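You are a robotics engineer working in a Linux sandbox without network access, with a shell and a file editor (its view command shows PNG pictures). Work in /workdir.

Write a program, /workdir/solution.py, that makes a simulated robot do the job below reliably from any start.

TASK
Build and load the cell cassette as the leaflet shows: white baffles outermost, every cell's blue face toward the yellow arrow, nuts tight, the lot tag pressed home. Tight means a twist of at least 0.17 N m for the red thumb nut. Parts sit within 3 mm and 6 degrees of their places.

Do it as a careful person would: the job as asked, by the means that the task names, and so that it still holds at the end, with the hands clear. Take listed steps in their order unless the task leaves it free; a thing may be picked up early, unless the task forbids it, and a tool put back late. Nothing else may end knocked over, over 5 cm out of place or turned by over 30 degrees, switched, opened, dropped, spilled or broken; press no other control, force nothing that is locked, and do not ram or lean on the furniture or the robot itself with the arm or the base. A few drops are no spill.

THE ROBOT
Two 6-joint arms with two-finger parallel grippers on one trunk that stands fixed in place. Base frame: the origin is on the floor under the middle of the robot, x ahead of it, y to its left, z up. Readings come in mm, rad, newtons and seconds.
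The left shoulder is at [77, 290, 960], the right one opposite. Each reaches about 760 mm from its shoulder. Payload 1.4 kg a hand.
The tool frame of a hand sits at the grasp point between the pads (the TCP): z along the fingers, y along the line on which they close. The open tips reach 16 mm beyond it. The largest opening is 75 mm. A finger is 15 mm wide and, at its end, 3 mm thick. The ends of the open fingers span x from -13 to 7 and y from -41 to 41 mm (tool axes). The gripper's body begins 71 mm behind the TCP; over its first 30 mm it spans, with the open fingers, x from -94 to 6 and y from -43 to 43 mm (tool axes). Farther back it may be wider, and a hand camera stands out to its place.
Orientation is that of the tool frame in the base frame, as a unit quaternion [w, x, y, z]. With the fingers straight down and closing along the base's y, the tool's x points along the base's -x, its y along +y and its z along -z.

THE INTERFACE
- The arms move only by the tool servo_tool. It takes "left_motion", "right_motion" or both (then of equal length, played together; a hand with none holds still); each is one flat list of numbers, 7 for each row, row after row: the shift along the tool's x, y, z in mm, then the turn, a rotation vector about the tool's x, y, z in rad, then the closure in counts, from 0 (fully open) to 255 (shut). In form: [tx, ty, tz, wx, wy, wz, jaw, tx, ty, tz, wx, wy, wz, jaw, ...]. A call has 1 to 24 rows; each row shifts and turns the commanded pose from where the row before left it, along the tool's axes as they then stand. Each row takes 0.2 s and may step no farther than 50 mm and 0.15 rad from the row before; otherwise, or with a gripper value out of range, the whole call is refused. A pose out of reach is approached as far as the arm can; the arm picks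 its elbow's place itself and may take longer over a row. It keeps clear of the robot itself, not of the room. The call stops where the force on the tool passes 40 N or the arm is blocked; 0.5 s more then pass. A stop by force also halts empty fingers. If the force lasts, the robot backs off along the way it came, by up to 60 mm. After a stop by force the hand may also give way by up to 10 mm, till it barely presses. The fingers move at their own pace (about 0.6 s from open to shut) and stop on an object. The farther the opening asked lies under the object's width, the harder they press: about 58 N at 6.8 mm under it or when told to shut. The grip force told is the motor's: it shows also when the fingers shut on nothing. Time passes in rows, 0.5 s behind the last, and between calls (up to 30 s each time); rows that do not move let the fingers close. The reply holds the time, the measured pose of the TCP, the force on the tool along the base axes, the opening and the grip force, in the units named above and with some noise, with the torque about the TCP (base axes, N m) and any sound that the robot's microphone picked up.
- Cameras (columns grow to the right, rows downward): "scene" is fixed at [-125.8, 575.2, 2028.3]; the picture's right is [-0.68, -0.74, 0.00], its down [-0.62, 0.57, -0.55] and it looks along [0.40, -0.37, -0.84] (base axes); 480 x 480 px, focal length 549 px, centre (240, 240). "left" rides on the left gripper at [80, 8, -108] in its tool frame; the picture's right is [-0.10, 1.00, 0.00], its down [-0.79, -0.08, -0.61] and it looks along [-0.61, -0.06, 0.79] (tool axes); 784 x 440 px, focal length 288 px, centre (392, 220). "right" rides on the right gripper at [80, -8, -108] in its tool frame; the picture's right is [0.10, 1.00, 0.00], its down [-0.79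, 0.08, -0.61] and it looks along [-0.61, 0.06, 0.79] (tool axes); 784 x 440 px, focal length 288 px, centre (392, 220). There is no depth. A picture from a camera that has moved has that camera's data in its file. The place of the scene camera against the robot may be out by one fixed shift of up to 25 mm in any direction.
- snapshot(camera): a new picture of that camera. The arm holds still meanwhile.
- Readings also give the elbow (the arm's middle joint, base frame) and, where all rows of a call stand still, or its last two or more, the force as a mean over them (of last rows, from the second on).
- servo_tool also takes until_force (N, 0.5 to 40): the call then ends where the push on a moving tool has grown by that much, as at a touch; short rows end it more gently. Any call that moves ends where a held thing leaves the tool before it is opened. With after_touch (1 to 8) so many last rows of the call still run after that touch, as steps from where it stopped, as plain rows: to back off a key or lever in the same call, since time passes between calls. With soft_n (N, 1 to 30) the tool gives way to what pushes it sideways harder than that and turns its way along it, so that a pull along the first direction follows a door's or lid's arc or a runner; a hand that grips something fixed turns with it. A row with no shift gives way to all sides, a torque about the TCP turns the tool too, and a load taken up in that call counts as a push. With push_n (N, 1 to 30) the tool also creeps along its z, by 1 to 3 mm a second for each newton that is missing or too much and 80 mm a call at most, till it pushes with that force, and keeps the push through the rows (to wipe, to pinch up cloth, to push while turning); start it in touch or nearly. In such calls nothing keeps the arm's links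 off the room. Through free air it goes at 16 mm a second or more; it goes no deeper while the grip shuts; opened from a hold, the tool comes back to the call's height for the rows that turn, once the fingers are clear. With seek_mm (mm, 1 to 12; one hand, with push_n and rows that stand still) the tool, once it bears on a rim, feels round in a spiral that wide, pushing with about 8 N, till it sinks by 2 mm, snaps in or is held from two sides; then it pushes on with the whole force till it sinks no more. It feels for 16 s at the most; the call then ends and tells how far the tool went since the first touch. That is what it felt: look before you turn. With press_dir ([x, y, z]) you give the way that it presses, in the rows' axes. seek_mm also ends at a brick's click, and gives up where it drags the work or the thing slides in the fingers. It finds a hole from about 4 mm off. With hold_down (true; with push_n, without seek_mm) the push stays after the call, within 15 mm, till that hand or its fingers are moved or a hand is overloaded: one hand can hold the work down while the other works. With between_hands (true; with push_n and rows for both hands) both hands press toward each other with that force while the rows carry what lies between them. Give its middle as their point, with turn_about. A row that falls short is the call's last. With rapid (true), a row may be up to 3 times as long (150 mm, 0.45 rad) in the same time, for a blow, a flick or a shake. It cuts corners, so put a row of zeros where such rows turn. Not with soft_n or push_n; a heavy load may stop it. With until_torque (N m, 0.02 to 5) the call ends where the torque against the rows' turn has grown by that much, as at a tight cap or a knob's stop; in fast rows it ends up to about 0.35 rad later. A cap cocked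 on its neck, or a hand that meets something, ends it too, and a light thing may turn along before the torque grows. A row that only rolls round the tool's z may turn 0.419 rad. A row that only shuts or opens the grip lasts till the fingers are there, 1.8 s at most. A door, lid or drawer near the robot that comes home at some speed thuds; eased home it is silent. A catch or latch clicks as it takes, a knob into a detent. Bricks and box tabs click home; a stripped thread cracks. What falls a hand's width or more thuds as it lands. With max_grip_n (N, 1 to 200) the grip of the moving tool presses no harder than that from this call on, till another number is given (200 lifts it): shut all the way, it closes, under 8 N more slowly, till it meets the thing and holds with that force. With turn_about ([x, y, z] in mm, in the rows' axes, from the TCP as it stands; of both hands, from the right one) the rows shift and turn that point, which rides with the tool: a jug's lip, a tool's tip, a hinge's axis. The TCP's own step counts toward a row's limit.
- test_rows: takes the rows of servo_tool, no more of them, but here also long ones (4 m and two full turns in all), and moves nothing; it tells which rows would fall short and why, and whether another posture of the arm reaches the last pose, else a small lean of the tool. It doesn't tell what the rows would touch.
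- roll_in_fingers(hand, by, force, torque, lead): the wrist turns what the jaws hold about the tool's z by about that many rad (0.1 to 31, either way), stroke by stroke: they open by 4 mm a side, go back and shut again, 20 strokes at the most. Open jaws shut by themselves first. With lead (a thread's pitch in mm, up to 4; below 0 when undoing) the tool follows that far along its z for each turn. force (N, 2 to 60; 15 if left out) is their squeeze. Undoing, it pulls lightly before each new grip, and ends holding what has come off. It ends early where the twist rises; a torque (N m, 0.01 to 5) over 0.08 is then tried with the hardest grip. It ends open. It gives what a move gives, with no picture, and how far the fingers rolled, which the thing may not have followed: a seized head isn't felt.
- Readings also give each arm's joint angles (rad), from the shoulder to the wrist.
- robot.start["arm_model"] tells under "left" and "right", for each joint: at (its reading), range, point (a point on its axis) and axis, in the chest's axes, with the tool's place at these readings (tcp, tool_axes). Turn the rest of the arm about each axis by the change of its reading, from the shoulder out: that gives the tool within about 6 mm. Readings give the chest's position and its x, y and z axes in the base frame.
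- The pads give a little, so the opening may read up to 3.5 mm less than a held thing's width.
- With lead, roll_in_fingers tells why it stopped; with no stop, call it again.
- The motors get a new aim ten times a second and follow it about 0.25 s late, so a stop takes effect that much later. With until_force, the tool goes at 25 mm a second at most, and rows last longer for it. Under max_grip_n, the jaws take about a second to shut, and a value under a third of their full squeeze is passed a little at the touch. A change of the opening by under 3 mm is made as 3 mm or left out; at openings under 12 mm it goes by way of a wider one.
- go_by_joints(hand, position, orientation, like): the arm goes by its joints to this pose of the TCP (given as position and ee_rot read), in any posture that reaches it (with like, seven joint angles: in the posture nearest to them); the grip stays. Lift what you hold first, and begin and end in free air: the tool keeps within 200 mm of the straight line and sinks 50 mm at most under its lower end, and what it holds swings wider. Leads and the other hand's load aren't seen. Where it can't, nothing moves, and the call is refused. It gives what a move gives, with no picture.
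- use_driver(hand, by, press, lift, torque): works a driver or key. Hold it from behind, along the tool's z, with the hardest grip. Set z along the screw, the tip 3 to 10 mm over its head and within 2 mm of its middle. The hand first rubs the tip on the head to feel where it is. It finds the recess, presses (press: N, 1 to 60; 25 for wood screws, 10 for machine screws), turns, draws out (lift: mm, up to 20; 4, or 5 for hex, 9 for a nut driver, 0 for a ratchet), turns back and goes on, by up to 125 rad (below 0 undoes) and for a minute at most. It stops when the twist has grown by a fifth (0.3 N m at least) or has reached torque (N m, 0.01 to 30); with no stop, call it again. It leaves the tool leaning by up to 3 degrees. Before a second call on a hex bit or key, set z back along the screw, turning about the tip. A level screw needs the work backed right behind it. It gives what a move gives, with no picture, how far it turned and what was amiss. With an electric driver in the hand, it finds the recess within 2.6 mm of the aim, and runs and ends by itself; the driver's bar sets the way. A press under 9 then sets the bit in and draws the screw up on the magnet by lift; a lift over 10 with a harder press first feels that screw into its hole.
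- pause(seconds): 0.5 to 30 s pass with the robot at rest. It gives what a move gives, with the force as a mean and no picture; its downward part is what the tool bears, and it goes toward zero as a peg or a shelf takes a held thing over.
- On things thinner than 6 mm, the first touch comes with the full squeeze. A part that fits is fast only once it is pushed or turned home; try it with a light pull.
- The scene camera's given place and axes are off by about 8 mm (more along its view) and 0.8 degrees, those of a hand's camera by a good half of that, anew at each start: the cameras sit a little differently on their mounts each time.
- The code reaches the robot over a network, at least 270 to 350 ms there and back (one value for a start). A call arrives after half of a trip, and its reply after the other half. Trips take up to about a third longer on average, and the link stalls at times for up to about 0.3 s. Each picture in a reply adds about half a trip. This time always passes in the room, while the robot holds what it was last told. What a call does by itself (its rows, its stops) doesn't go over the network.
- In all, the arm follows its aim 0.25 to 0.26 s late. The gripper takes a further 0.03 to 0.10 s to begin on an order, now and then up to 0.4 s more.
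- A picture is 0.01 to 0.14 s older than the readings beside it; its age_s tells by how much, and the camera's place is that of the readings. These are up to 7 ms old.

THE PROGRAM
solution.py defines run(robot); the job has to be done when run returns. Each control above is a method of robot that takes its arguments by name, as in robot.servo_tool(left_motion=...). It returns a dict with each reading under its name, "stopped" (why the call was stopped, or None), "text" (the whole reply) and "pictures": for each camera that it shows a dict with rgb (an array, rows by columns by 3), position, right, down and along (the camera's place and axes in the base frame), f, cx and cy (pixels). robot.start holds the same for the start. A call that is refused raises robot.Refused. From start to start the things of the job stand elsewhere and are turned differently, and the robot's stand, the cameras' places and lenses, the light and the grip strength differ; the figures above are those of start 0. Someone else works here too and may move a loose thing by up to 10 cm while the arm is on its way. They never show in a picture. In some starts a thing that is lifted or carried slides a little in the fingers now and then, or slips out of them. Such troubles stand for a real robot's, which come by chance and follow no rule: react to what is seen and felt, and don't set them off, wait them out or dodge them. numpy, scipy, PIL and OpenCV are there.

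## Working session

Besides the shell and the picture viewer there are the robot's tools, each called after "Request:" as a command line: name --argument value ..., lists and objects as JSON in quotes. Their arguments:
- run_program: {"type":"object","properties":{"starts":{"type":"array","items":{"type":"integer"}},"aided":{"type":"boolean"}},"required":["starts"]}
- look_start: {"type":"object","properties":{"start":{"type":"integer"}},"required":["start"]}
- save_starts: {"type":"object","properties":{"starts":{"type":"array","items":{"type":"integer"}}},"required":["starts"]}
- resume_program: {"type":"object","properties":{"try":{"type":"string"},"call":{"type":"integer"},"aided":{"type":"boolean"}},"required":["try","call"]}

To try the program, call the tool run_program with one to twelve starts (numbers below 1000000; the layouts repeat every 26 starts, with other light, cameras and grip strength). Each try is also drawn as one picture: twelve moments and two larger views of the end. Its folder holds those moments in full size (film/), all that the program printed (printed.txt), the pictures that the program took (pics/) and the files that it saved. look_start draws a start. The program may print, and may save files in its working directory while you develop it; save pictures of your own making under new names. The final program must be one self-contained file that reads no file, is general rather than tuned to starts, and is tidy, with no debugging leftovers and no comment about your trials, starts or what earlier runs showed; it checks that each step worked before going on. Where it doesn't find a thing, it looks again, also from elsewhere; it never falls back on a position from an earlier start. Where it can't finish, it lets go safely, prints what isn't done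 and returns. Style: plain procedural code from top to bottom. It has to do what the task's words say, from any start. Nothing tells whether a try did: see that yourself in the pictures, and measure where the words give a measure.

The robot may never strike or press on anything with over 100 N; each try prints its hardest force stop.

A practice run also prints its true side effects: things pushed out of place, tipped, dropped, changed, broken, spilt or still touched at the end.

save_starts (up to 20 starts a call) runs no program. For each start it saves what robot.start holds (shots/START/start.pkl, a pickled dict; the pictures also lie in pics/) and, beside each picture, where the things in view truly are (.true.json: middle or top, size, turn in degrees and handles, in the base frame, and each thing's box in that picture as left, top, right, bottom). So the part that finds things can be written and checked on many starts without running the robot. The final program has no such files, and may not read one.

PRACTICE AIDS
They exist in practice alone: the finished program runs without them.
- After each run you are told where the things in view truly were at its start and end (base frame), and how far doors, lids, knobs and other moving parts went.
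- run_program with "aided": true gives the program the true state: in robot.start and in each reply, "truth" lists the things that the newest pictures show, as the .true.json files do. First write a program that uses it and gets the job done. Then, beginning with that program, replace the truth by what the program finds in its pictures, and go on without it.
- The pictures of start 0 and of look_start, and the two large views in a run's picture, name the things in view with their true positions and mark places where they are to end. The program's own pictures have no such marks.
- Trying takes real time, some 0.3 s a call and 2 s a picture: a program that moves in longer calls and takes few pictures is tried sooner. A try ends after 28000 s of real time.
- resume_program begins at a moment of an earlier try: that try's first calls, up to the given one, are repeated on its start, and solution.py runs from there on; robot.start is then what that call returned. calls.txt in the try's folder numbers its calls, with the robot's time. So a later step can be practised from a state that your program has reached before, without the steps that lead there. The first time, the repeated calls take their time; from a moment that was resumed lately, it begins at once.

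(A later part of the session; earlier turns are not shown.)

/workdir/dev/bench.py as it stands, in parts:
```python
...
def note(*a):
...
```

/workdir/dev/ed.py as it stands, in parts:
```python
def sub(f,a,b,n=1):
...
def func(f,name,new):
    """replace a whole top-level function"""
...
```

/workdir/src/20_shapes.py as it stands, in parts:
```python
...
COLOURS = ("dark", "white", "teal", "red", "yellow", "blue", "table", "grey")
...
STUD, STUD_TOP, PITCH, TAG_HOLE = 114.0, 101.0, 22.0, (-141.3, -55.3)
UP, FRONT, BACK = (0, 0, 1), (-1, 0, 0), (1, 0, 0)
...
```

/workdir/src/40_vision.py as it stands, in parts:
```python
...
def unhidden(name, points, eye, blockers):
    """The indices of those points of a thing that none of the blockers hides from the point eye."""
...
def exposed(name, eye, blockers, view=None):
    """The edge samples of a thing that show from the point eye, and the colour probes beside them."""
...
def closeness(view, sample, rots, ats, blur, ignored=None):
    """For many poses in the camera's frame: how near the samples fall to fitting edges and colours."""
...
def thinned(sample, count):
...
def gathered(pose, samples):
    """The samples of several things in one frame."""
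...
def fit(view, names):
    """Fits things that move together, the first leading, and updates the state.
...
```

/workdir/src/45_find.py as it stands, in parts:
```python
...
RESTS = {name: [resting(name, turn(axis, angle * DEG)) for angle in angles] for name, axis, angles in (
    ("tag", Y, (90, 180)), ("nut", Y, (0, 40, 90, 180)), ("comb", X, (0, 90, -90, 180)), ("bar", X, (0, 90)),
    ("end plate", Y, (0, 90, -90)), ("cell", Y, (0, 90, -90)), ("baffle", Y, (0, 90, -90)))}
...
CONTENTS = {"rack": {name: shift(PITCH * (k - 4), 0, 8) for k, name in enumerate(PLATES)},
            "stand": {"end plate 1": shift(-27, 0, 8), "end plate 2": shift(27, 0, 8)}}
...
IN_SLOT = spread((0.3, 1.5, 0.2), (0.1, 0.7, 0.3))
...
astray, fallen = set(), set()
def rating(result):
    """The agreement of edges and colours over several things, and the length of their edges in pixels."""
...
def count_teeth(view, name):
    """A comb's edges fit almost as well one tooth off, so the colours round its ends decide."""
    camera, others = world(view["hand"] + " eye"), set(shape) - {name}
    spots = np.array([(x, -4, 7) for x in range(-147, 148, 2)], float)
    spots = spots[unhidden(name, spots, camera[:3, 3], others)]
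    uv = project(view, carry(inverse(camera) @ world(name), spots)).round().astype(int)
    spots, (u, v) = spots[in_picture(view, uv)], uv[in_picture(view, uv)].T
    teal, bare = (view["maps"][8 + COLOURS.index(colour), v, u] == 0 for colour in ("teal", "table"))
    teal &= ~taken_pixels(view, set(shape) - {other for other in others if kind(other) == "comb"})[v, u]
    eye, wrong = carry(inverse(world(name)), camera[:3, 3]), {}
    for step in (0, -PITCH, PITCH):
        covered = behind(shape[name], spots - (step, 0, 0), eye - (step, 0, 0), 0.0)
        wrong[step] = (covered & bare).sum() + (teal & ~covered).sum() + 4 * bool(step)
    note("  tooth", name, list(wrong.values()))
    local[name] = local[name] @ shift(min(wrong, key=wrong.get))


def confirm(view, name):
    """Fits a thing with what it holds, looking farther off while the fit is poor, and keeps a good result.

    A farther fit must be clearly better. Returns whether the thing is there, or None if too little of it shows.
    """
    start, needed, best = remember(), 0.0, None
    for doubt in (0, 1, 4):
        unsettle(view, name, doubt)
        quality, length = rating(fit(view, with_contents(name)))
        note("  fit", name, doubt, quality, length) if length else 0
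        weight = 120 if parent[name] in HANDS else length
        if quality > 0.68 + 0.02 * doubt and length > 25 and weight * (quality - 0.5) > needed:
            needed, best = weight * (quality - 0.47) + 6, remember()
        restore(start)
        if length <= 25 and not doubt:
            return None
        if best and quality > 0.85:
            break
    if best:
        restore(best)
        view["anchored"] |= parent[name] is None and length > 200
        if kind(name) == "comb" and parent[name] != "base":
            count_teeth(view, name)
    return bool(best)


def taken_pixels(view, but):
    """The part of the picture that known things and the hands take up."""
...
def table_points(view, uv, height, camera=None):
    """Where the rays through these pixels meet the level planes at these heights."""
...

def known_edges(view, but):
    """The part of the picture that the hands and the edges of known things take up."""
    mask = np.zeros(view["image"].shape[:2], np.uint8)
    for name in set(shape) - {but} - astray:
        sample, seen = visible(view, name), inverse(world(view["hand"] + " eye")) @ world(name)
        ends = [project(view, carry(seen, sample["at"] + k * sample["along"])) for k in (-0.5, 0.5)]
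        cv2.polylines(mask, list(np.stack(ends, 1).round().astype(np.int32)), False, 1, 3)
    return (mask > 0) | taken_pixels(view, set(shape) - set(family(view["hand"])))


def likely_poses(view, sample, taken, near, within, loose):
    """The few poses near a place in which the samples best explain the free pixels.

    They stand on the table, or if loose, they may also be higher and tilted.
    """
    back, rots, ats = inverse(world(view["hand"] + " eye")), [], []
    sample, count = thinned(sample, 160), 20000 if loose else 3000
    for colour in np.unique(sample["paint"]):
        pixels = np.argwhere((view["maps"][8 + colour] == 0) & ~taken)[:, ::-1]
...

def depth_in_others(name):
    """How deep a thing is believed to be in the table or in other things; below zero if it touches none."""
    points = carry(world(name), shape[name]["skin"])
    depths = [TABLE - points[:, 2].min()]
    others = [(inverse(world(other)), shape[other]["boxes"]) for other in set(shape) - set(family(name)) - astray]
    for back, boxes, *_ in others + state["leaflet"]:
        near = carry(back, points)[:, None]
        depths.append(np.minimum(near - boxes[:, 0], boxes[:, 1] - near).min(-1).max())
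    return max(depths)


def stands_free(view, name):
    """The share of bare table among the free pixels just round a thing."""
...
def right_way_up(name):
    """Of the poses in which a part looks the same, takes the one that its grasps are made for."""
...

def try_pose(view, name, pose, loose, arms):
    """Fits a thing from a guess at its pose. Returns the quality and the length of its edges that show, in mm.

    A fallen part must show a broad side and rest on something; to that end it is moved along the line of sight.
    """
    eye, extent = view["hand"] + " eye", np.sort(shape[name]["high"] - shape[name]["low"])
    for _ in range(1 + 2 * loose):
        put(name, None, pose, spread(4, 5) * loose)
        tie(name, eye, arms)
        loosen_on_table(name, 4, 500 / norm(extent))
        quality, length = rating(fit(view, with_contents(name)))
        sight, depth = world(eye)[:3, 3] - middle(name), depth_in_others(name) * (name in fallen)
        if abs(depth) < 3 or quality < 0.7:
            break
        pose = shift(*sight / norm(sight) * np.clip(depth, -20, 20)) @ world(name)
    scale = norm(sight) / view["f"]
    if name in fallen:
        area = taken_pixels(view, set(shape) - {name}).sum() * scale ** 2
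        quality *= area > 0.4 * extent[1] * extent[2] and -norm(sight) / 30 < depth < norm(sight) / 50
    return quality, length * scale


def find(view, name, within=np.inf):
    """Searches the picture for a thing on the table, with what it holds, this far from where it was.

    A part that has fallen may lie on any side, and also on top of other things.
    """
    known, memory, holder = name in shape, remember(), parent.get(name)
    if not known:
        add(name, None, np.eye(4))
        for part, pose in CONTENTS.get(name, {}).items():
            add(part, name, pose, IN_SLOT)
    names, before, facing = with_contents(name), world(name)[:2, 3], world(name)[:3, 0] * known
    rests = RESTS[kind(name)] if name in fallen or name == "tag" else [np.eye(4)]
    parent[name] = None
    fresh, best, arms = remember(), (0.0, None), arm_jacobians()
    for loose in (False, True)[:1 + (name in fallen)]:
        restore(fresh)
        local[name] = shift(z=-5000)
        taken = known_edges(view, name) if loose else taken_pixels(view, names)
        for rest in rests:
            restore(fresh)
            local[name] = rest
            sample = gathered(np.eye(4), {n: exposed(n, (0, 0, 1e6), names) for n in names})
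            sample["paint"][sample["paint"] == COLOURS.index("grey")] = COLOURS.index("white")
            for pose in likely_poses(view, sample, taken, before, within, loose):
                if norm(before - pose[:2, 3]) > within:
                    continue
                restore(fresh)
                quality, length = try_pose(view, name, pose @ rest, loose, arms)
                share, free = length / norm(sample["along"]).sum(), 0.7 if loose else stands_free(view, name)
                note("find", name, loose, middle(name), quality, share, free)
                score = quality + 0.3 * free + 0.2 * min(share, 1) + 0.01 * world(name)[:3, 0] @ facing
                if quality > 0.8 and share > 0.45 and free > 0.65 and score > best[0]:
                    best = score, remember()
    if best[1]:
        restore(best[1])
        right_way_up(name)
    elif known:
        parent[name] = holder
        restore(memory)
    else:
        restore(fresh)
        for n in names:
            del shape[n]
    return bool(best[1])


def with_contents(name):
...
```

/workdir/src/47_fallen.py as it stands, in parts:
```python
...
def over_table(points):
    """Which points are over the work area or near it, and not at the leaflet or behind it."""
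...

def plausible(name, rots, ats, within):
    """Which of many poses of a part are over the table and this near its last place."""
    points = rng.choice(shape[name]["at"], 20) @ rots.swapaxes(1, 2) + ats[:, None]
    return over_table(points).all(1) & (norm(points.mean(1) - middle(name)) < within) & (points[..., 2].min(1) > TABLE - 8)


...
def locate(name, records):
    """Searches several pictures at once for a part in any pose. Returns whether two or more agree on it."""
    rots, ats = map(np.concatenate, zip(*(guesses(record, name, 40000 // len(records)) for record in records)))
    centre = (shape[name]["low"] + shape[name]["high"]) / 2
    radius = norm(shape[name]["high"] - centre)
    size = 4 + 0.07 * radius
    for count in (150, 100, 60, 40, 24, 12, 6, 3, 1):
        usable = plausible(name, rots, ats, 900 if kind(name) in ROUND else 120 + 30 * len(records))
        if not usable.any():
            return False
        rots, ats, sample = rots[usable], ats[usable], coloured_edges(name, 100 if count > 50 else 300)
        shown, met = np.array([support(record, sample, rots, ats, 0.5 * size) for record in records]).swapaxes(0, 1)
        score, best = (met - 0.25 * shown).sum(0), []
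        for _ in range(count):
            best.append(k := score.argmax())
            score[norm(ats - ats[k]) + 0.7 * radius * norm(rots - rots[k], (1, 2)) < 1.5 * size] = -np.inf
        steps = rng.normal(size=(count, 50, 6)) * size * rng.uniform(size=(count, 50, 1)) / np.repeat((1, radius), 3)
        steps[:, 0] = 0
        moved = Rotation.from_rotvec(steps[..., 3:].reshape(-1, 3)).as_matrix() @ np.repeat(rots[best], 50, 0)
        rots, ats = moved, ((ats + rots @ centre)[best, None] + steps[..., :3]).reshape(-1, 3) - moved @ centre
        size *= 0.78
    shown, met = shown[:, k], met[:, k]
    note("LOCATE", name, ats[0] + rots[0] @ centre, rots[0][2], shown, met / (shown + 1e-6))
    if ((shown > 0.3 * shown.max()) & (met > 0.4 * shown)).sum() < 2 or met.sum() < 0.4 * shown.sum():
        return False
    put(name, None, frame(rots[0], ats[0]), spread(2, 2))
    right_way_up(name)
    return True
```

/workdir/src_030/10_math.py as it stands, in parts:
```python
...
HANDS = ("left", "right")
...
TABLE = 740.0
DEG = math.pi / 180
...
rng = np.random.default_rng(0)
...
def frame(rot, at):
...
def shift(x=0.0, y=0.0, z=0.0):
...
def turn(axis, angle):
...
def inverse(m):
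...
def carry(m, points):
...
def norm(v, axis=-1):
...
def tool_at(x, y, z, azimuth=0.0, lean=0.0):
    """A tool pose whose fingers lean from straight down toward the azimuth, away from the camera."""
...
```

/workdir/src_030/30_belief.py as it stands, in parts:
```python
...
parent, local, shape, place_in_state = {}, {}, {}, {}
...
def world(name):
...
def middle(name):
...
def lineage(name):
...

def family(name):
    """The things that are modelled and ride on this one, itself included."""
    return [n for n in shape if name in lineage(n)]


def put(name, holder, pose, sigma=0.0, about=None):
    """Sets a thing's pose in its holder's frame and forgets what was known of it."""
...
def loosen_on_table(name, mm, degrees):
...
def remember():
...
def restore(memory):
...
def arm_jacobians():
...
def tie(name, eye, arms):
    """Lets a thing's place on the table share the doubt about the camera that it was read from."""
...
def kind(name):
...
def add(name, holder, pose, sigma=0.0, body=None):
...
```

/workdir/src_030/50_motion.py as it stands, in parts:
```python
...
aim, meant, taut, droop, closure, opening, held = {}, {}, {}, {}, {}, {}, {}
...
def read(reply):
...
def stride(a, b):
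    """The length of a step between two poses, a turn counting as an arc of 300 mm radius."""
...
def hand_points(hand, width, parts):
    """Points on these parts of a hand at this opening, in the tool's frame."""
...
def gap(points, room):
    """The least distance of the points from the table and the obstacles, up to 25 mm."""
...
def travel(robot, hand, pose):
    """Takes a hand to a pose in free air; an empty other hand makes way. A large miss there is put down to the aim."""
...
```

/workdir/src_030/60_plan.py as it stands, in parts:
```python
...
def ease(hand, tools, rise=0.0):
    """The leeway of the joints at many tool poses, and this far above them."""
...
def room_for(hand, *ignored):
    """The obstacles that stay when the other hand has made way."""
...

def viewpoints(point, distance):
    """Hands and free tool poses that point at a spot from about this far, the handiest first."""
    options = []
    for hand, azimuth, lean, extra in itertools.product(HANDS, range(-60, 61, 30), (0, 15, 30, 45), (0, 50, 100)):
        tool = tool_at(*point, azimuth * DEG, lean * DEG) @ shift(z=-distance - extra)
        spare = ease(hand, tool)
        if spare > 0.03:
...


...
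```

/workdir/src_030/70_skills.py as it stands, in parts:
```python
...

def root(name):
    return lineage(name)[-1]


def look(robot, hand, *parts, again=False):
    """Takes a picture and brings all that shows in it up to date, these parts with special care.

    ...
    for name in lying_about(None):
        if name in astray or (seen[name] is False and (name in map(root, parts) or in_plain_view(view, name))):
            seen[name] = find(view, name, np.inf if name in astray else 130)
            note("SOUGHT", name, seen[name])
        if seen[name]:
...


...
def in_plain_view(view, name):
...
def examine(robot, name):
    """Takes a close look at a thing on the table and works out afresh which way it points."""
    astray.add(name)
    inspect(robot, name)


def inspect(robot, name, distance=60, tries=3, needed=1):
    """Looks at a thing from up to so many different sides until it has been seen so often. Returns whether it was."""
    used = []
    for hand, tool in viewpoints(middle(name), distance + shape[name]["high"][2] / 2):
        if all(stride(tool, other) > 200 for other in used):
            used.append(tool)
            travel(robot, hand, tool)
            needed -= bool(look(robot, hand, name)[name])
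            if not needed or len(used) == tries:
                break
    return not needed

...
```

```bash
cd /workdir && cat src/80_job.py; cat dev/hooks.py
```

```text
# ---------------------------------------------------------------- the job

def put_away(robot, hand):
    """Puts a held part back into the slot that it came from, or down on the table."""
    name = held[hand]
    if name in home and held_as_usual(name) and ease(hand, world(home[name][0]) @ home[name][1] @ inverse(local[name]), 45) > 0:
        holder, pose = home[name]
        travel(robot, hand, shift(z=45) @ world(holder) @ pose @ inverse(local[name]))
        for z in (30, 26):
            check_hold(robot, hand, holder)
            arrive(robot, hand, shift(z=z) @ world(holder) @ pose @ inverse(local[name]), 0.8, 3)
        lower(robot, hand, name, inverse(world("base")) @ world(holder) @ pose)
        release(robot, hand, holder, pose)
        return
    how, sides = as_held(name, HANDLING[kind(name)]), range(len(RESTS[kind(name)]))
    way = next(filter(None, (plan_stopover(name, how, (), False, side) for side in sides)), None)
    set_down(robot, hand, way[2] if way else grounded(name))


def empty_hands(robot):
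    for hand in list(held):
        put_away(robot, hand)


def check_seat(robot, hand, name, seat):
    """Counts a part as mounted if it is seen in its seat."""
    if not in_seat(name, seat):
        look_from_side(robot, hand, name)
    if in_seat(name, seat):
        mounted[name] = seat
        if not HANDLING[kind(name)]["depth"]:
            put(name, "base", seat @ shift(*misses(name, seat).mean(0)[:2]), spread((0.4, 0.4, 0.15), 0.3))


def transfer(robot, name, hand, hold, seat):
    note("TRANSFER", name, hand, seat[:3, 3], (world(name) @ hold)[:3, 2])
    if hand not in held:
        pick(robot, hand, name, hold, HANDLING[kind(name)])
    if not insert(robot, hand, name, seat):
        put_away(robot, hand)
    elif release(robot, hand, "base", shift(z=max(0, height(name, seat))) @ seat):
        check_seat(robot, hand, name, seat)


def fasten(robot, name):
    """Presses the tag home or tightens a nut. Returns whether the part is finished."""
    if name == "tag":
        return press_home(robot)
    return kind(name) != "nut" or tighten(robot, name, *best_stroke(world(name)))


def nearest_seat(name):
    return min(seats(name).reshape(-1, 4, 4), key=lambda seat: stride(world("base") @ seat, world(name)))


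def miss_part(name):
    """Notes that a part has slipped out. If it was over a seat or its own slot, it will be sought there first."""
    places = [("base", shift(z=HANDLING[kind(name)]["depth"]) @ nearest_seat(name))] + [home.get(name)] * (name in home)
    for holder, pose in places:
        miss = offset(name, world(holder) @ pose)
        if norm(miss[:2]) < 6 and norm(miss[3:]) < 0.3:
            put(name, holder, pose, spread(1.0, 0.7))
            astray.add(name)
            return
    lose(name)


def seek(robot, name):
    """Looks for a thing that has gone, first round its last place and then all over the table."""
    if parent[name] is not None:
        if inspect(robot, name):
            astray.discard(name)
            if parent[name] == "base":
                check_seat(robot, state["view"]["hand"], name, nearest_seat(name))
            return
        lose(name)
    inspect(robot, name, 130, 2 + 2 * (name in fallen))
    for hand, lookout in itertools.product(sorted(HANDS, key=lambda h: -SIDE[h] * world(name)[1, 3]), LOOKOUTS):
        if name in astray:
            travel(robot, hand, near_lookout(hand, lookout, 1))
            look(robot, hand)
    if name in fallen - astray:
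        inspect(robot, name, needed=2)


def recover(robot):
    """After a mishap: gives up what has slipped out, opens hands that carry nothing, and lifts the low ones."""
    for hand in HANDS:
        if hand in held and is_empty(hand):
            miss_part(held.pop(hand))
        if world(hand)[2, 3] < TABLE + (190 if hand in held else 110):
            if hand not in held and closure[hand] == counts(0):
                set_jaws(robot, hand, opening[hand] + 14)
            rise = max([z for z in range(10, 101, 10) if ease(hand, shift(z=z) @ world(hand)) > 0], default=10)
            slide(robot, hand, shift(z=rise) @ world(hand))


def advance(robot, todo):
    """Does the next piece of work on the parts that a step of the leaflet still needs, a fallen one first."""
    lost = astray & {"base", *todo, *map(root, todo), *fallen}
    seated = [name for name in todo if name in mounted]
    todo = [name for name in todo if name in fallen and parent[name] is None] or todo
    if set(held.values()) - set(todo):
        empty_hands(robot)
    elif lost:
        seek(robot, lost.pop())
    elif held:
        (hand, name), = held.items()
        way = held_as_usual(name) and choose([name])
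        if way:
            transfer(robot, *way)
        elif not pass_on(robot, hand):
            put_away(robot, hand)
    elif seated:
        if (kind(seated[0]) == "nut" or seated == ["tag"] and not state["snapped"]) and not workable(seated):
            make_way(robot, seated)
        elif fasten(robot, seated[0]):
            done.add(seated[0])
    else:
        if todo == ["tag"]:
            examine(robot, "tag")
        way = choose(todo)
        if way:
            transfer(robot, *way)
        else:
            make_way(robot, todo)


def attempt(robot, action, *arguments):
    try:
        action(robot, *arguments)
    except LookupError as trouble:
        print("Trying again:", trouble)
        note("TROUBLE", trouble)
        with contextlib.suppress(LookupError):
            recover(robot)


def work(robot):
    wake(robot)
    survey(robot)
    checkpoint("survey")
    for step in STEPS:
        for name in SMALL * (step != ["tag"]):
            attempt(robot, fetch_early, name)
            attempt(robot, empty_hands)
        for _ in range(3 * (step == ["bar"])):
            attempt(robot, return_rack)
            attempt(robot, empty_hands)
        for _ in range(3 * len(step) + 8):
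            todo = [name for name in step if name not in done]
            if todo:
                attempt(robot, advance, todo)
                checkpoint(todo[0])
        if not done.issuperset(step):
            raise RuntimeError("too many attempts")


def run(robot):
    try:
        work(robot)
    except (RuntimeError, LookupError) as trouble:
        print("Giving up:", trouble)
    for hand in HANDS:
        with contextlib.suppress(LookupError):
            if hand in held:
                put_away(robot, hand)
            park(robot, hand)
    missing = [name for step in STEPS for name in step if name not in done]
    print("Not done: " + ", ".join(missing) if missing else "The cassette is built and loaded.")


# DEV
import pickle, time, os
_t0=time.time(); _last=[0]; CAP=3200; STEPCAP=700
_log=open('log.txt','w'); _n=[0]; _calls=[0]
np.set_printoptions(precision=2,suppress=True,linewidth=200)
def note(*a):
    print(_calls[0],state.get('reply',{}).get('time_s'),*[round(float(x),2) if isinstance(x,(float,np.floating)) else x for x in a],file=_log,flush=True)
_EXTRA=('mounted','astray','done','home','fallen')
_DICTS=('parent','local','place_in_state','arm_error','joints','seen_from','table_colour','listed_mount','listed_shift','aim','meant','taut','droop','closure','opening','held')
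def _dump():
    g=globals(); d={k:dict(g[k]) for k in _DICTS}; d['shape']=list(shape)
    d['state']={k:(v if k!='reply' else {a:b for a,b in v.items() if a not in('pictures','arm_model')}) for k,v in state.items() if k not in('view','truth')}
    for k in _EXTRA: d[k]=g[k]
    return d
def _load(d):
    g=globals()
    if 'left body' not in shape:
        listed_mount.update(d['listed_mount'])
        for h in HANDS: add_hand(h)
    keep={n:(parent[n],local[n]) for n in shape if n not in d['parent'] and kind(n) not in MODELS}
    for k in _DICTS: g[k].clear(); g[k].update(d.get(k,{h:np.zeros(3) for h in HANDS}))
    for n in list(shape):
        if n not in d['shape'] and n not in keep: del shape[n]
    for n in d['shape']:
        if n not in shape: shape[n]=MODELS[kind(n)]
    state.clear(); state['snapped']=False; state['leaflet']=place_leaflet(np.float64(d.get('leaflet',[])).reshape(-1,2)); state.update(d['state']); spoilt.clear()
    for n in keep: put(n,*keep[n])
    for k in g.get('_EXTRA',()):
        g[k].clear(); (g[k].extend if isinstance(g[k],list) else g[k].update)(d.get(k,()))
def checkpoint(label):
    note('CHECKPOINT',label,'wall',int(time.time()-_t0),'cpu',int(time.process_time())); _last[0]=state['reply']['time_s']; pickle.dump(_dump(),open(f'cp_{_calls[0]:04d}_{label.replace(" ","")}.pkl','wb'))
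_mv=make_view
def make_view(hand,pic,width):
    import gzip
    d=_dump(); d['pic']={k:v for k,v in pic.items() if k!='rgb'}; d['args']=(hand,width)
    if _calls[0] not in _n:
        with gzip.open(f'st_{_calls[0]:04d}_{hand}.gz','wb',1) as f: pickle.dump(d,f)
    _n.append(_calls[0])
    v=_mv(hand,pic,width); v['rgb']=pic['rgb']; v['call']=_calls[0]; return v
_TN={'cell':'solar','baffle':'baffle','end plate':'end plate','comb':'comb','bar':'bar','nut':'nut','tag':'tag'}
def _truth():
    T=state.get('truth') or []
    if isinstance(T,dict): T=T.get('things') or sum([v if isinstance(v,list) else [] for v in T.values()],[])
    b=[t for t in T if t['name']=='cassette base']
    if b: state['tb']=b[0]
    if 'tb' not in state or 'base' not in shape: return
    b=state['tb']; B=on_table(*b['centre'][:2],b['yaw']*DEG)@shift(13)
    for n in shape:
        if kind(n) in _TN and (parent[n] in HANDS or parent[n]=='base' and n not in done):
            me=carry(inverse(world('base')),middle(n)); c=[(carry(inverse(B),t['centre']),t) for t in T if _TN[kind(n)] in t['name']]
            if c:
                p,t=min(c,key=lambda c:norm(c[0]-me))
                if norm(p[:2])<200 and norm(p-me)<40: note('   TRUE',n,p.round(1),'err',(me-p).round(1),'tilt',t.get('tilt'))
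def trace(view,label=''):
    try: _truth()
    except Exception as e: note('truth?',repr(e))
    im=cv2.resize(view['rgb'],None,fx=2,fy=2,interpolation=cv2.INTER_CUBIC); im=(255*(im/max(1,np.percentile(view['rgb'],99.5))).clip(0,1)**.7).astype(np.uint8)
    for i,n in enumerate(n for n in shape if n.split()[0] not in HANDS):
        uv=project(view,carry(inverse(world(view['hand']+' eye'))@world(n),visible(view,n)['at']))
        for u,v in uv: cv2.circle(im,(int(((u+.5)*2-.5)*16),int(((v+.5)*2-.5)*16)),14,[(255,0,0),(0,255,0),(255,0,255)][i%3],-1,cv2.LINE_AA,4)
    im=im[::-1,::-1,::-1].copy(); cv2.putText(im,f"{view['call']} {view['hand']} {label}",(8,30),0,1,(0,255,255),2)
    cv2.imwrite(f"ov_{view['call']:04d}.jpg",im,[cv2.IMWRITE_JPEG_QUALITY,85])
class _R:
    def __init__(s,r): s.r=r; s.start=r.start; s.Refused=r.Refused
    def __getattr__(s,k):
        def f(**kw):
            o=getattr(s.r,k)(**kw); _calls[0]+=1
            if o.get('time_s',0)>min(CAP,_last[0]+STEPCAP): raise SystemError('dev cap')
            if o.get('truth'): state['truth']=o['truth']
            extra=[l for l in o['text'].split('\n') if 'reach' in l or l and not l.startswith(('left','right','chest','time_s','truth','stops so far'))]
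            if extra and k!='snapshot': note('TEXT',k,' | '.join(extra)[:400])
            return o
        return f
```

```bash
cd /workdir && cat dev/ed.py && cat dev/plansim.py && cat ps.sh && cat dev/dropsim.py && cat bench.sh && cat build.py
```

```text
def sub(f,a,b,n=1):
    f=f if '/' in f else __import__('glob').glob(f'/workdir/src/{f}*.py')[0]
    s=open(f).read(); assert s.count(a)>=1,(f,a); assert n==0 or s.count(a)==1,('many',f,a); open(f,'w').write(s.replace(a,b))
def func(f,name,new):
    """replace a whole top-level function"""
    import re,glob
    f=glob.glob(f'/workdir/src/{f}*.py')[0]; s=open(f).read()
    m=re.search(r'^def '+name+r'\(.*?(?=\n\n\n|\n?\Z)',s,re.S|re.M); assert m,(f,name)
    s=s[:m.start()]+new.strip('\n')+s[m.end():] if new else s[:m.start()]+s[m.end()+3:]
    open(f,'w').write(s)
"""plansim.py run ... : runs the job logic with ideal skills from a survey checkpoint"""
exec(open('/workdir/dev/st.py').read())
out=[]
def wake(r): pass
def survey(r): pass
def examine(r,n): pass
def park(r,h): pass
def recover(r): pass
def pick(r,hand,name,hold,how): put(name,hand,inverse(hold)); held[hand]=name; out.append(f'aside {name} {where0[name]}' )
def set_down(r,hand,spot): n=held.pop(hand); put(n,None,spot); out[-1]+=f'->{where(n)}'
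def transfer(r,name,hand,hold,seat): put(name,'base',seat); mounted[name]=seat
def fasten(r,n): return True
def drag(robot,way,blockers,handle,hand,hold):
    name=root(handle)
    for other in blockers:
        if not stop_over(robot, other, list(footprint(name, way, 14)), False): out.append('NOPLACE '+other); raise LookupError("no place for " + other)
    a=where(name); put(name,None,way[-1]); out.append(f'DRAG {name} {a}->{where(name)} by {handle} {hand} [{len(done)}]')
def rake(robot,name):
    for pulls in range(5):
        way=None if graspable(name) else plan_rake(name); a=where(name)
        if not way: break
        if way[0] and way[1] not in held: out.append(f'handover {bool(plan_handover(way[0],HANDLING[kind(way[0])],True,way[1:3]))}')
        if way[0]: put(way[0],way[1],inverse(way[2])); held[way[1]]=way[0]; set_joints(way[1],joints_for(way[1],ABOVE@way[4]))
        put(name,None,way[5]); out.append(f'RAKE {name} {a}->{where(name)} {way[:2]}')
    for h in list(held):
        out.append('stick'); put_away(robot,h); set_joints(h,joints_for(h,mirrored(h,330,460,970,0,5)))
    if not pulls: out.append('norake '+name)
    return pulls>0
if __name__=='__main__':
  VERB=int(os.environ.get('V',0))
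  for r in sys.argv[1:]:
    cp(r,'survey'); c=np.concatenate([footprint(n,world(n)) for n in THINGS]); state['table']=c.min(0)-(0,80),c.max(0)+(0,80); out.clear(); t=time.time(); where0={n:where(n) for n in THINGS}
    try: work(None); res='OK'
    except RuntimeError as e: res='FAIL '+str(e)
    print(r,res,round(time.time()-t),'s:',' | '.join(out),flush=True)
#!/bin/bash
# ps.sh layouts... : plansim on two cores
export OMP_NUM_THREADS=1 OPENBLAS_NUM_THREADS=1
for s in "$@"; do ls -d runs/*_start$s | while read d; do ls $d/cp_*survey.pkl >/dev/null 2>&1 && basename $d; done | tail -1; done | xargs -P2 -n1 timeout 400 python dev/plansim.py 2>&1 | sed -E 's/ \([-0-9, ]+\)->\([-0-9, ]+\)( \||$)/,/g; s/ by (base|rack|end plate [12]) (left|right)//g; s/aside //g; s/DRAG //g; s/\([-0-9, ]+\)->/>/g' | cut -c1-${W:-420}
"""dropsim.py run seed: job logic with ideal skills; every part is dropped once onto a random free spot and side"""
_n=__name__; __name__='x'; exec(open('/workdir/dev/plansim.py').read())
def travel(r,hand,pose): set_joints(hand,joints_in_reach(hand,pose))
def park(r,hand): travel(r,hand,mirrored(hand,330,460,970,0,5))
def take(r,hand,name,hold,how): put(name,hand,inverse(hold)); held[hand]=name; out.append('H')
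def set_jaws(*a,**k): pass
back_off=check_hold=set_jaws
def pick(r,hand,name,hold,how):
    travel(r,hand,ABOVE@world(name)@hold); put(name,hand,inverse(hold)); held[hand]=name; out.append('p')
def set_down(r,hand,spot): n=held.pop(hand); put(n,None,spot); put(n,None,level(n,spot)@turn(Z,heading(inverse(level(n,spot))@spot@inverse(RESTS[kind(n)][side_of(n)])))@RESTS[kind(n)][side_of(n)]); out.append(f's{side_of(n)}'); park(r,hand)
dropped=set()
def transfer(r,name,hand,hold,seat):
    held.pop(hand,None); park(r,hand)
    if name not in dropped and name not in PLATES[2:7]:
        dropped.add(name); a,b=world(name)[:2,3],(world('base')@seat)[:2,3]; fallen.add(name); home.pop(name,None)
        side=drng.choice({'cell':[1,2],'baffle':[1,2]}.get(kind(name),len(RESTS[kind(name)])))
        for k in range(999):
            put(name,None,on_table(*a+(b-a)*drng.uniform(0,.8)+drng.normal(0,30+k/4,2),drng.uniform(-3.2,3.2))@RESTS[kind(name)][side])
            if middle(name)[0]>260 and min(apart(footprint(name,world(name)),footprint(o,world(o))) for o in lying_about(name))>0: break
        right_way_up(name); out.append(f'\n {name} side {side} {where(name)}:'); return
    put(name,'base',seat); mounted[name]=seat
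VERB=int(os.environ.get('V',0)); r=sys.argv[1]; drng=np.random.default_rng(int(sys.argv[2]))
cp(r,'survey'); _pd=plan_drag
def plan_drag(todo):
    if todo[0] in fallen and not any(workable([n]) for n in todo): out.append('(drag?)'); return None if os.environ.get('ND') else _pd(todo)
    return _pd(todo)
t=time.time(); _adv=advance
def advance(robot,todo):
    try:
        _adv(robot,todo); print(' '.join(o[:38] for o in out),f'[{time.time()-t:.0f}]',end=' ',flush=True); out.clear()
    except RuntimeError as e:
        n=[n for n in todo if n in fallen and parent[n] is None] or todo; n=n[0]; out.append('FAIL '+str(e)); held.clear(); s=seats(n)[0,0]; put(n,'base',s); mounted[n]=s; done.add(n)
try: work(None); res='OK'
except RuntimeError as e: res='FAIL '+str(e)
print(r,res,round(time.time()-t),'s:',' '.join(o[:38] for o in out),flush=True)
#!/bin/bash
export OMP_NUM_THREADS=1 OPENBLAS_NUM_THREADS=1; rm -f /tmp/b_*.png
ids=${@:-$(ls dev/bench | sed 's/.pkl//')}
echo $ids | xargs -n 3 -P2 timeout 250 python dev/bench.py 2>&1 | sort -n | sed -E 's/ +/ /g; s/\[ /[/g; s/ \]/]/g; s/([ [-])0\./\1./g'
python - <<'P'
import cv2,glob,numpy as np
ims=[cv2.imread(f) for f in sorted(glob.glob('/tmp/b_*.png'))]
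while len(ims)%4: ims.append(ims[0]*0)
cv2.imwrite('/workdir/v/a.png',np.vstack([np.hstack(ims[i:i+4]) for i in range(0,len(ims),4)]))
P
"""build.py [exp.py] [state file to embed for resume_program]"""
import glob,sys,gzip,base64,pickle
src=''.join(open(f).read() for f in sorted(glob.glob('src/*.py')))
src+=open('dev/hooks.py').read()
for a in sys.argv[1:]:
    if a.endswith('.py'): src+='\n'+open(a).read()
    else:
        raw=(gzip.open if a.endswith('.gz') else open)(a,'rb').read(); n=int(a.split('/')[-1].split('_')[1])
        src+=f'\nimport base64,zlib\n_load(pickle.loads(zlib.decompress(base64.b64decode({base64.b64encode(__import__("zlib").compress(raw))!r})))); _calls[0]={n}\n'
        src+='wake=survey=lambda robot: None\n'
src+='''
_run=run
def run(robot):
    import traceback
    try: _run(_R(robot))
    except Exception: print(traceback.format_exc()[-60:]); note(traceback.format_exc())
'''
compile(src,'solution.py','exec'); open('solution.py','w').write(src)
```

```bash
cd /workdir && ls dev exp runs | head -150 && cat dev/st.py && cat dev/mkdrop.py
```

```text
dev:
arr.py
ba.py
ba2.py
bench
bench.py
bun.py
dims.py
dropsim.py
ed.py
eyefit.py
eyes.pkl
eyes.py
far.py
fing.py
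fing2.pkl
fing2.py
heldfits.py
hooks.py
ins.py
lib.py
lint.py
mkbench.py
mkdrop.py
mock.py
p1.pkl
p2.pkl
p3.pkl
p4.pkl
par.py
plansim.py
ramp.py
replay.py
replay_survey.py
show.py
slides.py
st.py
waketest.py
why.py

exp:
base.py
drop.py
e1.py
e2.py
e3.py
e4.py
e5.py
e6.py
e7.py
e8.py
e9.py
nut.py
p1.py
s1.py
s2.py
s3.py
survey.py
two.py

runs:
003_start1
004_start0
005_start0
006_start0
007_start0
008_start0
009_start0
009_start1
009_start2
010_start0
010_start1
011_start0
011_start1
012_start0
012_start11
012_start13
012_start14
012_start15
012_start22
012_start3
012_start8
013_start0
013_start1
013_start2
013_start3
014_start0
015_start0
015_start10
015_start11
015_start12
015_start13
015_start14
015_start4
015_start5
015_start6
015_start7
015_start8
015_start9
016_start10
016_start7
017_start7
018_start7
019_start0
019_start6
020_start0
021_start0
022_start0
023_start0
024_start6
024_start7
025_start0
026_start0
026_start4
026_start6
026_start7
027_start0
027_start1
027_start15
027_start16
027_start17
027_start18
027_start19
027_start2
027_start3
027_start4
027_start6
027_start7
028_start1
028_start11
028_start13
028_start14
028_start20
028_start21
028_start22
028_start23
028_start24
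028_start25
028_start5
028_start8
029_start0
029_start1
029_start11
029_start14
029_start20
029_start23
029_start24
029_start3
030_start1
030_start11
import glob,pickle,gzip,sys,time,os,json
_src=''.join(open(f).read() for f in sorted(glob.glob('/workdir/src/*.py')))
exec(compile(_src,'src','exec'))
_h=open('/workdir/dev/hooks.py').read()
exec(_h[_h.index('_EXTRA'):_h.index('def checkpoint')]); exec(open('/workdir/dev/lib.py').read().split('\n',2)[2])
def cp(run,label):
    _load(pickle.load(open(sorted(glob.glob(f'/workdir/runs/{run}/cp_*_{label}.pkl'))[-1],'rb')))
    state.setdefault('rack',world('rack'))
    if 'table' not in state:
        c=np.concatenate([footprint(n,world(n)) for n in THINGS]); state['table']=c.min(0),c.max(0)
_J={}
def rgb_of(run,pic):
    if run not in _J: _J[run]=[(f,json.load(open(f))) for f in sorted(glob.glob(f'/workdir/runs/{run}/pics/*t.json'))]
    f=min(_J[run],key=lambda fj:norm(np.array(fj[1]['position'])-pic['position'])+100*norm(np.array(fj[1]['along'])-pic['along']))[0]
    return cv2.imread(f[:-4]+'png')[...,::-1].copy()
def st(run,call):
    f=glob.glob(f'/workdir/runs/{run}/st_{call:04d}_*.gz')[0]; d=pickle.load(gzip.open(f)); _load(d); h,w=d['args']
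    pic=dict(d['pic']); pic['rgb']=rgb_of(run,pic); v=make_view(h,pic,w); v['rgb']=pic['rgb']; return v
def where(n):
    m=level(n,world(n)); return (*m[:2,3].round().astype(int).tolist(),round(heading(m)/DEG))
"""mkdrop.py starts... -> exp/drop.py : practice-only test of the recovery, by letting go of parts on purpose in these starts"""
import pickle,sys
P=[list(pickle.load(open(f'/workdir/shots/{k}/start.pkl','rb'))['left_position']) for k in sys.argv[1:]]
open('/workdir/exp/drop.py','w').write(f'_P={[[float(x) for x in p] for p in P]}\n'+'''
_wake=wake; _travel=travel; _adv=advance; _fasten=fasten; _insert=insert
_inj={'on':False,'arm':False,'had':set(),'t':{}}; _dr=np.random.default_rng()
def wake(robot):
    global CAP
    _wake(robot)
    if min(norm(np.array(p)-robot.start['left_position']) for p in _P)<1.5:
        _inj['on']=True; CAP=3000; del STEPS[4][4:]; note('INJECTING')
def insert(robot,hand,name,seat):
    key=name if name in PLATES else kind(name)
    if _inj['on'] and key not in _inj['had']: _inj['had'].add(key); _inj['arm']=True
    return _insert(robot,hand,name,seat)
def travel(robot,hand,pose):
    if _inj['arm'] and hand in held:
        _inj['arm']=False; end=joints_in_reach(hand,pose)
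        if needs_room(hand,end): park(robot,OTHER[hand])
        way=densified(np.array([meant[hand],*route(hand,end)]))
        follow(robot,hand,way[:max(2,int(len(way)*_dr.uniform(.05,.7)))]); note('DROPPING',held[hand],middle(held[hand]))
        _inj['t'][held[hand]]=state['reply']['time_s']
        set_jaws(robot,hand,opening[hand]+8); set_jaws(robot,hand,0); rest(robot,hand); raise LookupError('let go')
    _travel(robot,hand,pose)
def fasten(robot,name): return (_inj['on'] and kind(name)=='nut') or _fasten(robot,name)
def advance(robot,todo):
    n=([n for n in todo if n in fallen] or todo)[0]
    try:
        if _inj['on'] and state['reply']['time_s']-_inj['t'].get(n,1e9)>420 and not held and n not in mounted: raise RuntimeError('slow')
        _adv(robot,todo)
    except RuntimeError as e:
        if not _inj['on']: raise
        note('SKIP',n,e); mounted[n]=shift(999); done.add(n); fallen.discard(n); astray.discard(n)
''')
```

```bash
cd /workdir && cat > /tmp/e1.py <<'EOF'
exec(open('/workdir/dev/ed.py').read())
# ---- 45: strip the loose mode
func('45','known_edges','')
func('45','depth_in_others','')
func('45','try_pose','')
func('45','likely_poses','''
def likely_poses(view, sample, taken, near, within):
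    """The few poses on the table near a place in which the samples best explain the free pixels."""
    back, sample, rots, ats = inverse(world(view["hand"] + " eye")), thinned(sample, 160), [], []
    for colour in np.unique(sample["paint"]):
        pixels = np.argwhere((view["maps"][8 + colour] == 0) & ~taken)[:, ::-1]
        at = table_points(view, pixels, TABLE + sample["at"][:, 2].mean())
        pixels = pixels[(at[:, 0] > 150) & (at[:, 0] < 800) & (abs(at[:, 1]) < 750) & (norm(at[:, :2] - near) < within + 130)]
        if len(pixels) > 5:
            rot = Rotation.from_rotvec(np.outer(rng.uniform(-math.pi, math.pi, 3000), UP))
            probes = rot.apply(rng.choice(sample["probes"][sample["paint"] == colour], 3000))
            rots.append(rot.as_matrix())
            ats.append(table_points(view, rng.choice(pixels, 3000), TABLE + probes[:, 2]) - probes)
    if not rots:
        return []
    rots, ats = np.concatenate(rots), np.concatenate(ats)
    radius = norm(sample["at"][:, :2]).max()
    size = max(0.06 * radius, 2.5)
    for count in (40, 24, 12, 8, 5):
        score, best = closeness(view, sample, back[:3, :3] @ rots, carry(back, ats), max(1.5, 0.6 * size), taken), []
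        while len(best) < count and score.max() > 0:
            best.append(k := score.argmax())
            score[norm(ats - ats[k]) + 0.7 * radius * norm(rots - rots[k], (1, 2)) < 6 + 0.08 * radius] = 0
        poses = [frame(rots[k], ats[k]) for k in best]
        steps = rng.normal(size=(len(best), 60, 6)) * size * (1, 1, 0, 0, 0, 1 / radius)
        steps[:, 0] = 0
        rots = Rotation.from_rotvec(steps[..., 3:].reshape(-1, 3)).as_matrix() @ np.repeat(rots[best], 60, 0)
        ats = (ats[best, None] + steps[..., :3]).reshape(-1, 3)
        size *= 0.65
    return poses + [pose @ turn(Z, math.pi) for pose in poses[:2]]
''')
func('45','find','''
def find(view, name, within=np.inf):
    """Searches the picture for a thing that stands on the table, with what it holds, this far from where it was."""
    known, memory, holder, eye = name in shape, remember(), parent.get(name), view["hand"] + " eye"
    if not known:
        add(name, None, np.eye(4))
        for part, pose in CONTENTS.get(name, {}).items():
            add(part, name, pose, IN_SLOT)
    names, before, facing = with_contents(name), world(name)[:2, 3], world(name)[:3, 0] * known
    parent[name] = None
    fresh, best, arms, taken = remember(), (0.0, None), arm_jacobians(), taken_pixels(view, names)
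    for rest in RESTS["tag"] if name == "tag" else [np.eye(4)]:
        restore(fresh)
        local[name] = rest
        sample = gathered(np.eye(4), {n: exposed(n, (0, 0, 1e6), names) for n in names})
        sample["paint"][sample["paint"] == COLOURS.index("grey")] = COLOURS.index("white")
        for pose in likely_poses(view, sample, taken, before, within):
            if norm(before - pose[:2, 3]) > within:
                continue
            restore(fresh)
            put(name, None, pose @ rest)
            tie(name, eye, arms)
            loosen_on_table(name, 4, 500 / norm(shape[name]["high"] - shape[name]["low"]))
            quality, length = rating(fit(view, names))
            share = length * norm(world(eye)[:3, 3] - middle(name)) / view["f"] / norm(sample["along"]).sum()
            free = stands_free(view, name)
            note("find", name, middle(name), quality, share, free)
            score = quality + 0.3 * free + 0.2 * min(share, 1) + 0.01 * world(name)[:3, 0] @ facing
            if quality > 0.8 and share > 0.45 and free > 0.65 and score > best[0]:
                best = score, remember()
    if best[1]:
        restore(best[1])
        right_way_up(name)
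    elif known:
        parent[name] = holder
        restore(memory)
    else:
        restore(fresh)
        for n in names:
            del shape[n]
    return bool(best[1])
''')
sub('45','''        weight = 120 if parent[name] in HANDS else length
        if quality > 0.68 + 0.02 * doubt and length > 25 and weight * (quality - 0.5) > needed:
''','''        weight = length if parent[name] not in HANDS else 50 if kind(name) == "nut" else 120
        enough = 0.6 if length > 1500 and not doubt else 0.68 + 0.02 * doubt
        if quality > enough and length > 25 and weight * (quality - 0.5) > needed:
''')
sub('45','''    """A comb's edges fit almost as well one tooth off, so the colours round its ends decide."""
    camera, others = world(view["hand"] + " eye"), set(shape) - {name}
''','''    """A comb's edges fit almost as well one tooth off, so the colours round its ends decide, unless it is seen end on."""
    camera, others = world(view["hand"] + " eye"), set(shape) - {name}
    eye, wrong = carry(inverse(world(name)), camera[:3, 3]), {}
    if abs(eye[0]) > 0.85 * norm(eye):
        return
''')
sub('45','''    eye, wrong = carry(inverse(world(name)), camera[:3, 3]), {}
    for step in (0, -PITCH, PITCH):''','''    for step in (0, -PITCH, PITCH):''')
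# ---- 47
func('47','plausible','''
def is_double(name, middles):
    """At which of these places a part would be just where a like one is known to be."""
    alike = [middle(other) for other in set(shape) - astray - {name} if (shape[other]["high"] == shape[name]["high"]).all()]
    return (norm(middles[..., None, :] - np.reshape(alike, (-1, 3))) < 10).any(-1)


def plausible(name, rots, ats, within):
    """Which of many poses of a part are over the table and this near its last place."""
    points = rng.choice(shape[name]["at"], 20) @ rots.swapaxes(1, 2) + ats[:, None]
    middles = ats + rots @ (shape[name]["low"] + shape[name]["high"]) / 2
    return over_table(points).all(1) & (points[..., 2].min(1) > TABLE - 8) & ~is_double(name, middles) \\
        & (norm(middles - middle(name)) < within)
''')
sub('47','''        steps[:, 0] = 0
        moved = Rotation.from_rotvec(steps[..., 3:].reshape(-1, 3)).as_matrix() @ np.repeat(rots[best], 50, 0)
''','''        steps[:, 0] = 0
        if count < 10:
            steps[:, 1:4] = np.dstack([np.zeros((count, 3, 3)), math.pi * rots[best].swapaxes(1, 2)])
        moved = Rotation.from_rotvec(steps[..., 3:].reshape(-1, 3)).as_matrix() @ np.repeat(rots[best], 50, 0)
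''')
# ---- 70
sub('70','''        if name in astray or (seen[name] is False and (name in map(root, parts) or in_plain_view(view, name))):
            seen[name] = find(view, name, np.inf if name in astray else 130)
''','''        if name in fallen:
            seen.setdefault(name, False)
        elif name in astray or (seen[name] is False and (name in map(root, parts) or in_plain_view(view, name))):
            seen[name] = find(view, name, np.inf if name in astray else 130)
''')
sub('70','''    """Takes a close look at a thing on the table and works out afresh which way it points."""
    astray.add(name)
    inspect(robot, name)
''','''    """Takes a close look at a thing that was found from afar and works out afresh which way it points."""
    if name not in fallen:
        astray.add(name)
        inspect(robot, name)
''')
func('70','inspect','''
def inspect(robot, name, distance=60, tries=3, needed=1):
    """Looks at a thing from up to so many different sides until it has been seen so often. Returns whether it was."""
    for hand, tool in itertools.islice(viewpoints(name, distance), tries):
        travel(robot, hand, tool)
        needed -= bool(look(robot, hand, name)[name])
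        if not needed:
            break
    return not needed
''')
func('60','viewpoints','''
def viewpoints(name, distance):
    """Hands and free tool poses, all well apart, that point at a thing from about this far; the handiest come first."""
    options, used, blockers = [], [], [other for other in set(shape) - astray if root(other) != name and root(other) in shape]
    for hand, azimuth, lean, extra in itertools.product(HANDS, range(-60, 61, 30), (0, 15, 30, 45), (0, 50, 100)):
        tool = tool_at(*middle(name), azimuth * DEG, lean * DEG) @ shift(z=-distance - extra - shape[name]["high"][2] / 2)
        spare = ease(hand, tool)
        if spare > 0.03:
            shown = len(unhidden(name, rng.choice(shape[name]["at"], 40), (tool @ local[hand + " eye"])[:3, 3], blockers))
            options.append((lean / 30 + extra / 25 + abs(azimuth) / 200 + 0.05 / spare + 5 * max(0, 1 - shown / 25), hand, tool))
    for _, hand, tool in sorted(options, key=lambda option: option[0]):
        if all(stride(tool, other) > 200 for other in used) \\
                and gap(carry(tool, hand_points(hand, opening[hand], family(hand))), room_for(hand)) > 20:
            used.append(tool)
            yield hand, tool
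''')
sub('70','''def root(name):
    return lineage(name)[-1]


''','')
sub('30','''def family(name):''','''def root(name):
    return lineage(name)[-1]


def family(name):''')
EOF
python /tmp/e1.py && grep -n "fallen" src/*.py
```

```text
src/45_find.py:22:astray, fallen = set(), set()
src/45_find.py:35:        loosen(name, spread(2, 2) * doubt * (name in fallen))
src/47_fallen.py:3:# ---------------------------------------------------------------- finding a part that has fallen
src/60_plan.py:133:    on_base = parent[name] == "base" or name in fallen and apart(*(footprint(n, world(n)) for n in (name, "base"))) < 0
src/70_skills.py:18:        if name in fallen:
src/70_skills.py:50:    if name not in fallen:
src/70_skills.py:71:    """Notes that a part has fallen, to somewhere about under its last place."""
src/70_skills.py:74:    fallen.add(name)
src/75_arrange.py:42:    for how in ways_to_take(name) * (name in fallen):
src/80_job.py:79:    inspect(robot, name, 130, 2 + 2 * (name in fallen))
src/80_job.py:84:    if name in fallen - astray:
src/80_job.py:101:    """Does the next piece of work on the parts that a step of the leaflet still needs, a fallen one first."""
src/80_job.py:102:    lost = astray & {"base", *todo, *map(root, todo), *fallen}
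src/80_job.py:104:    todo = [name for name in todo if name in fallen and parent[name] is None] or todo
```

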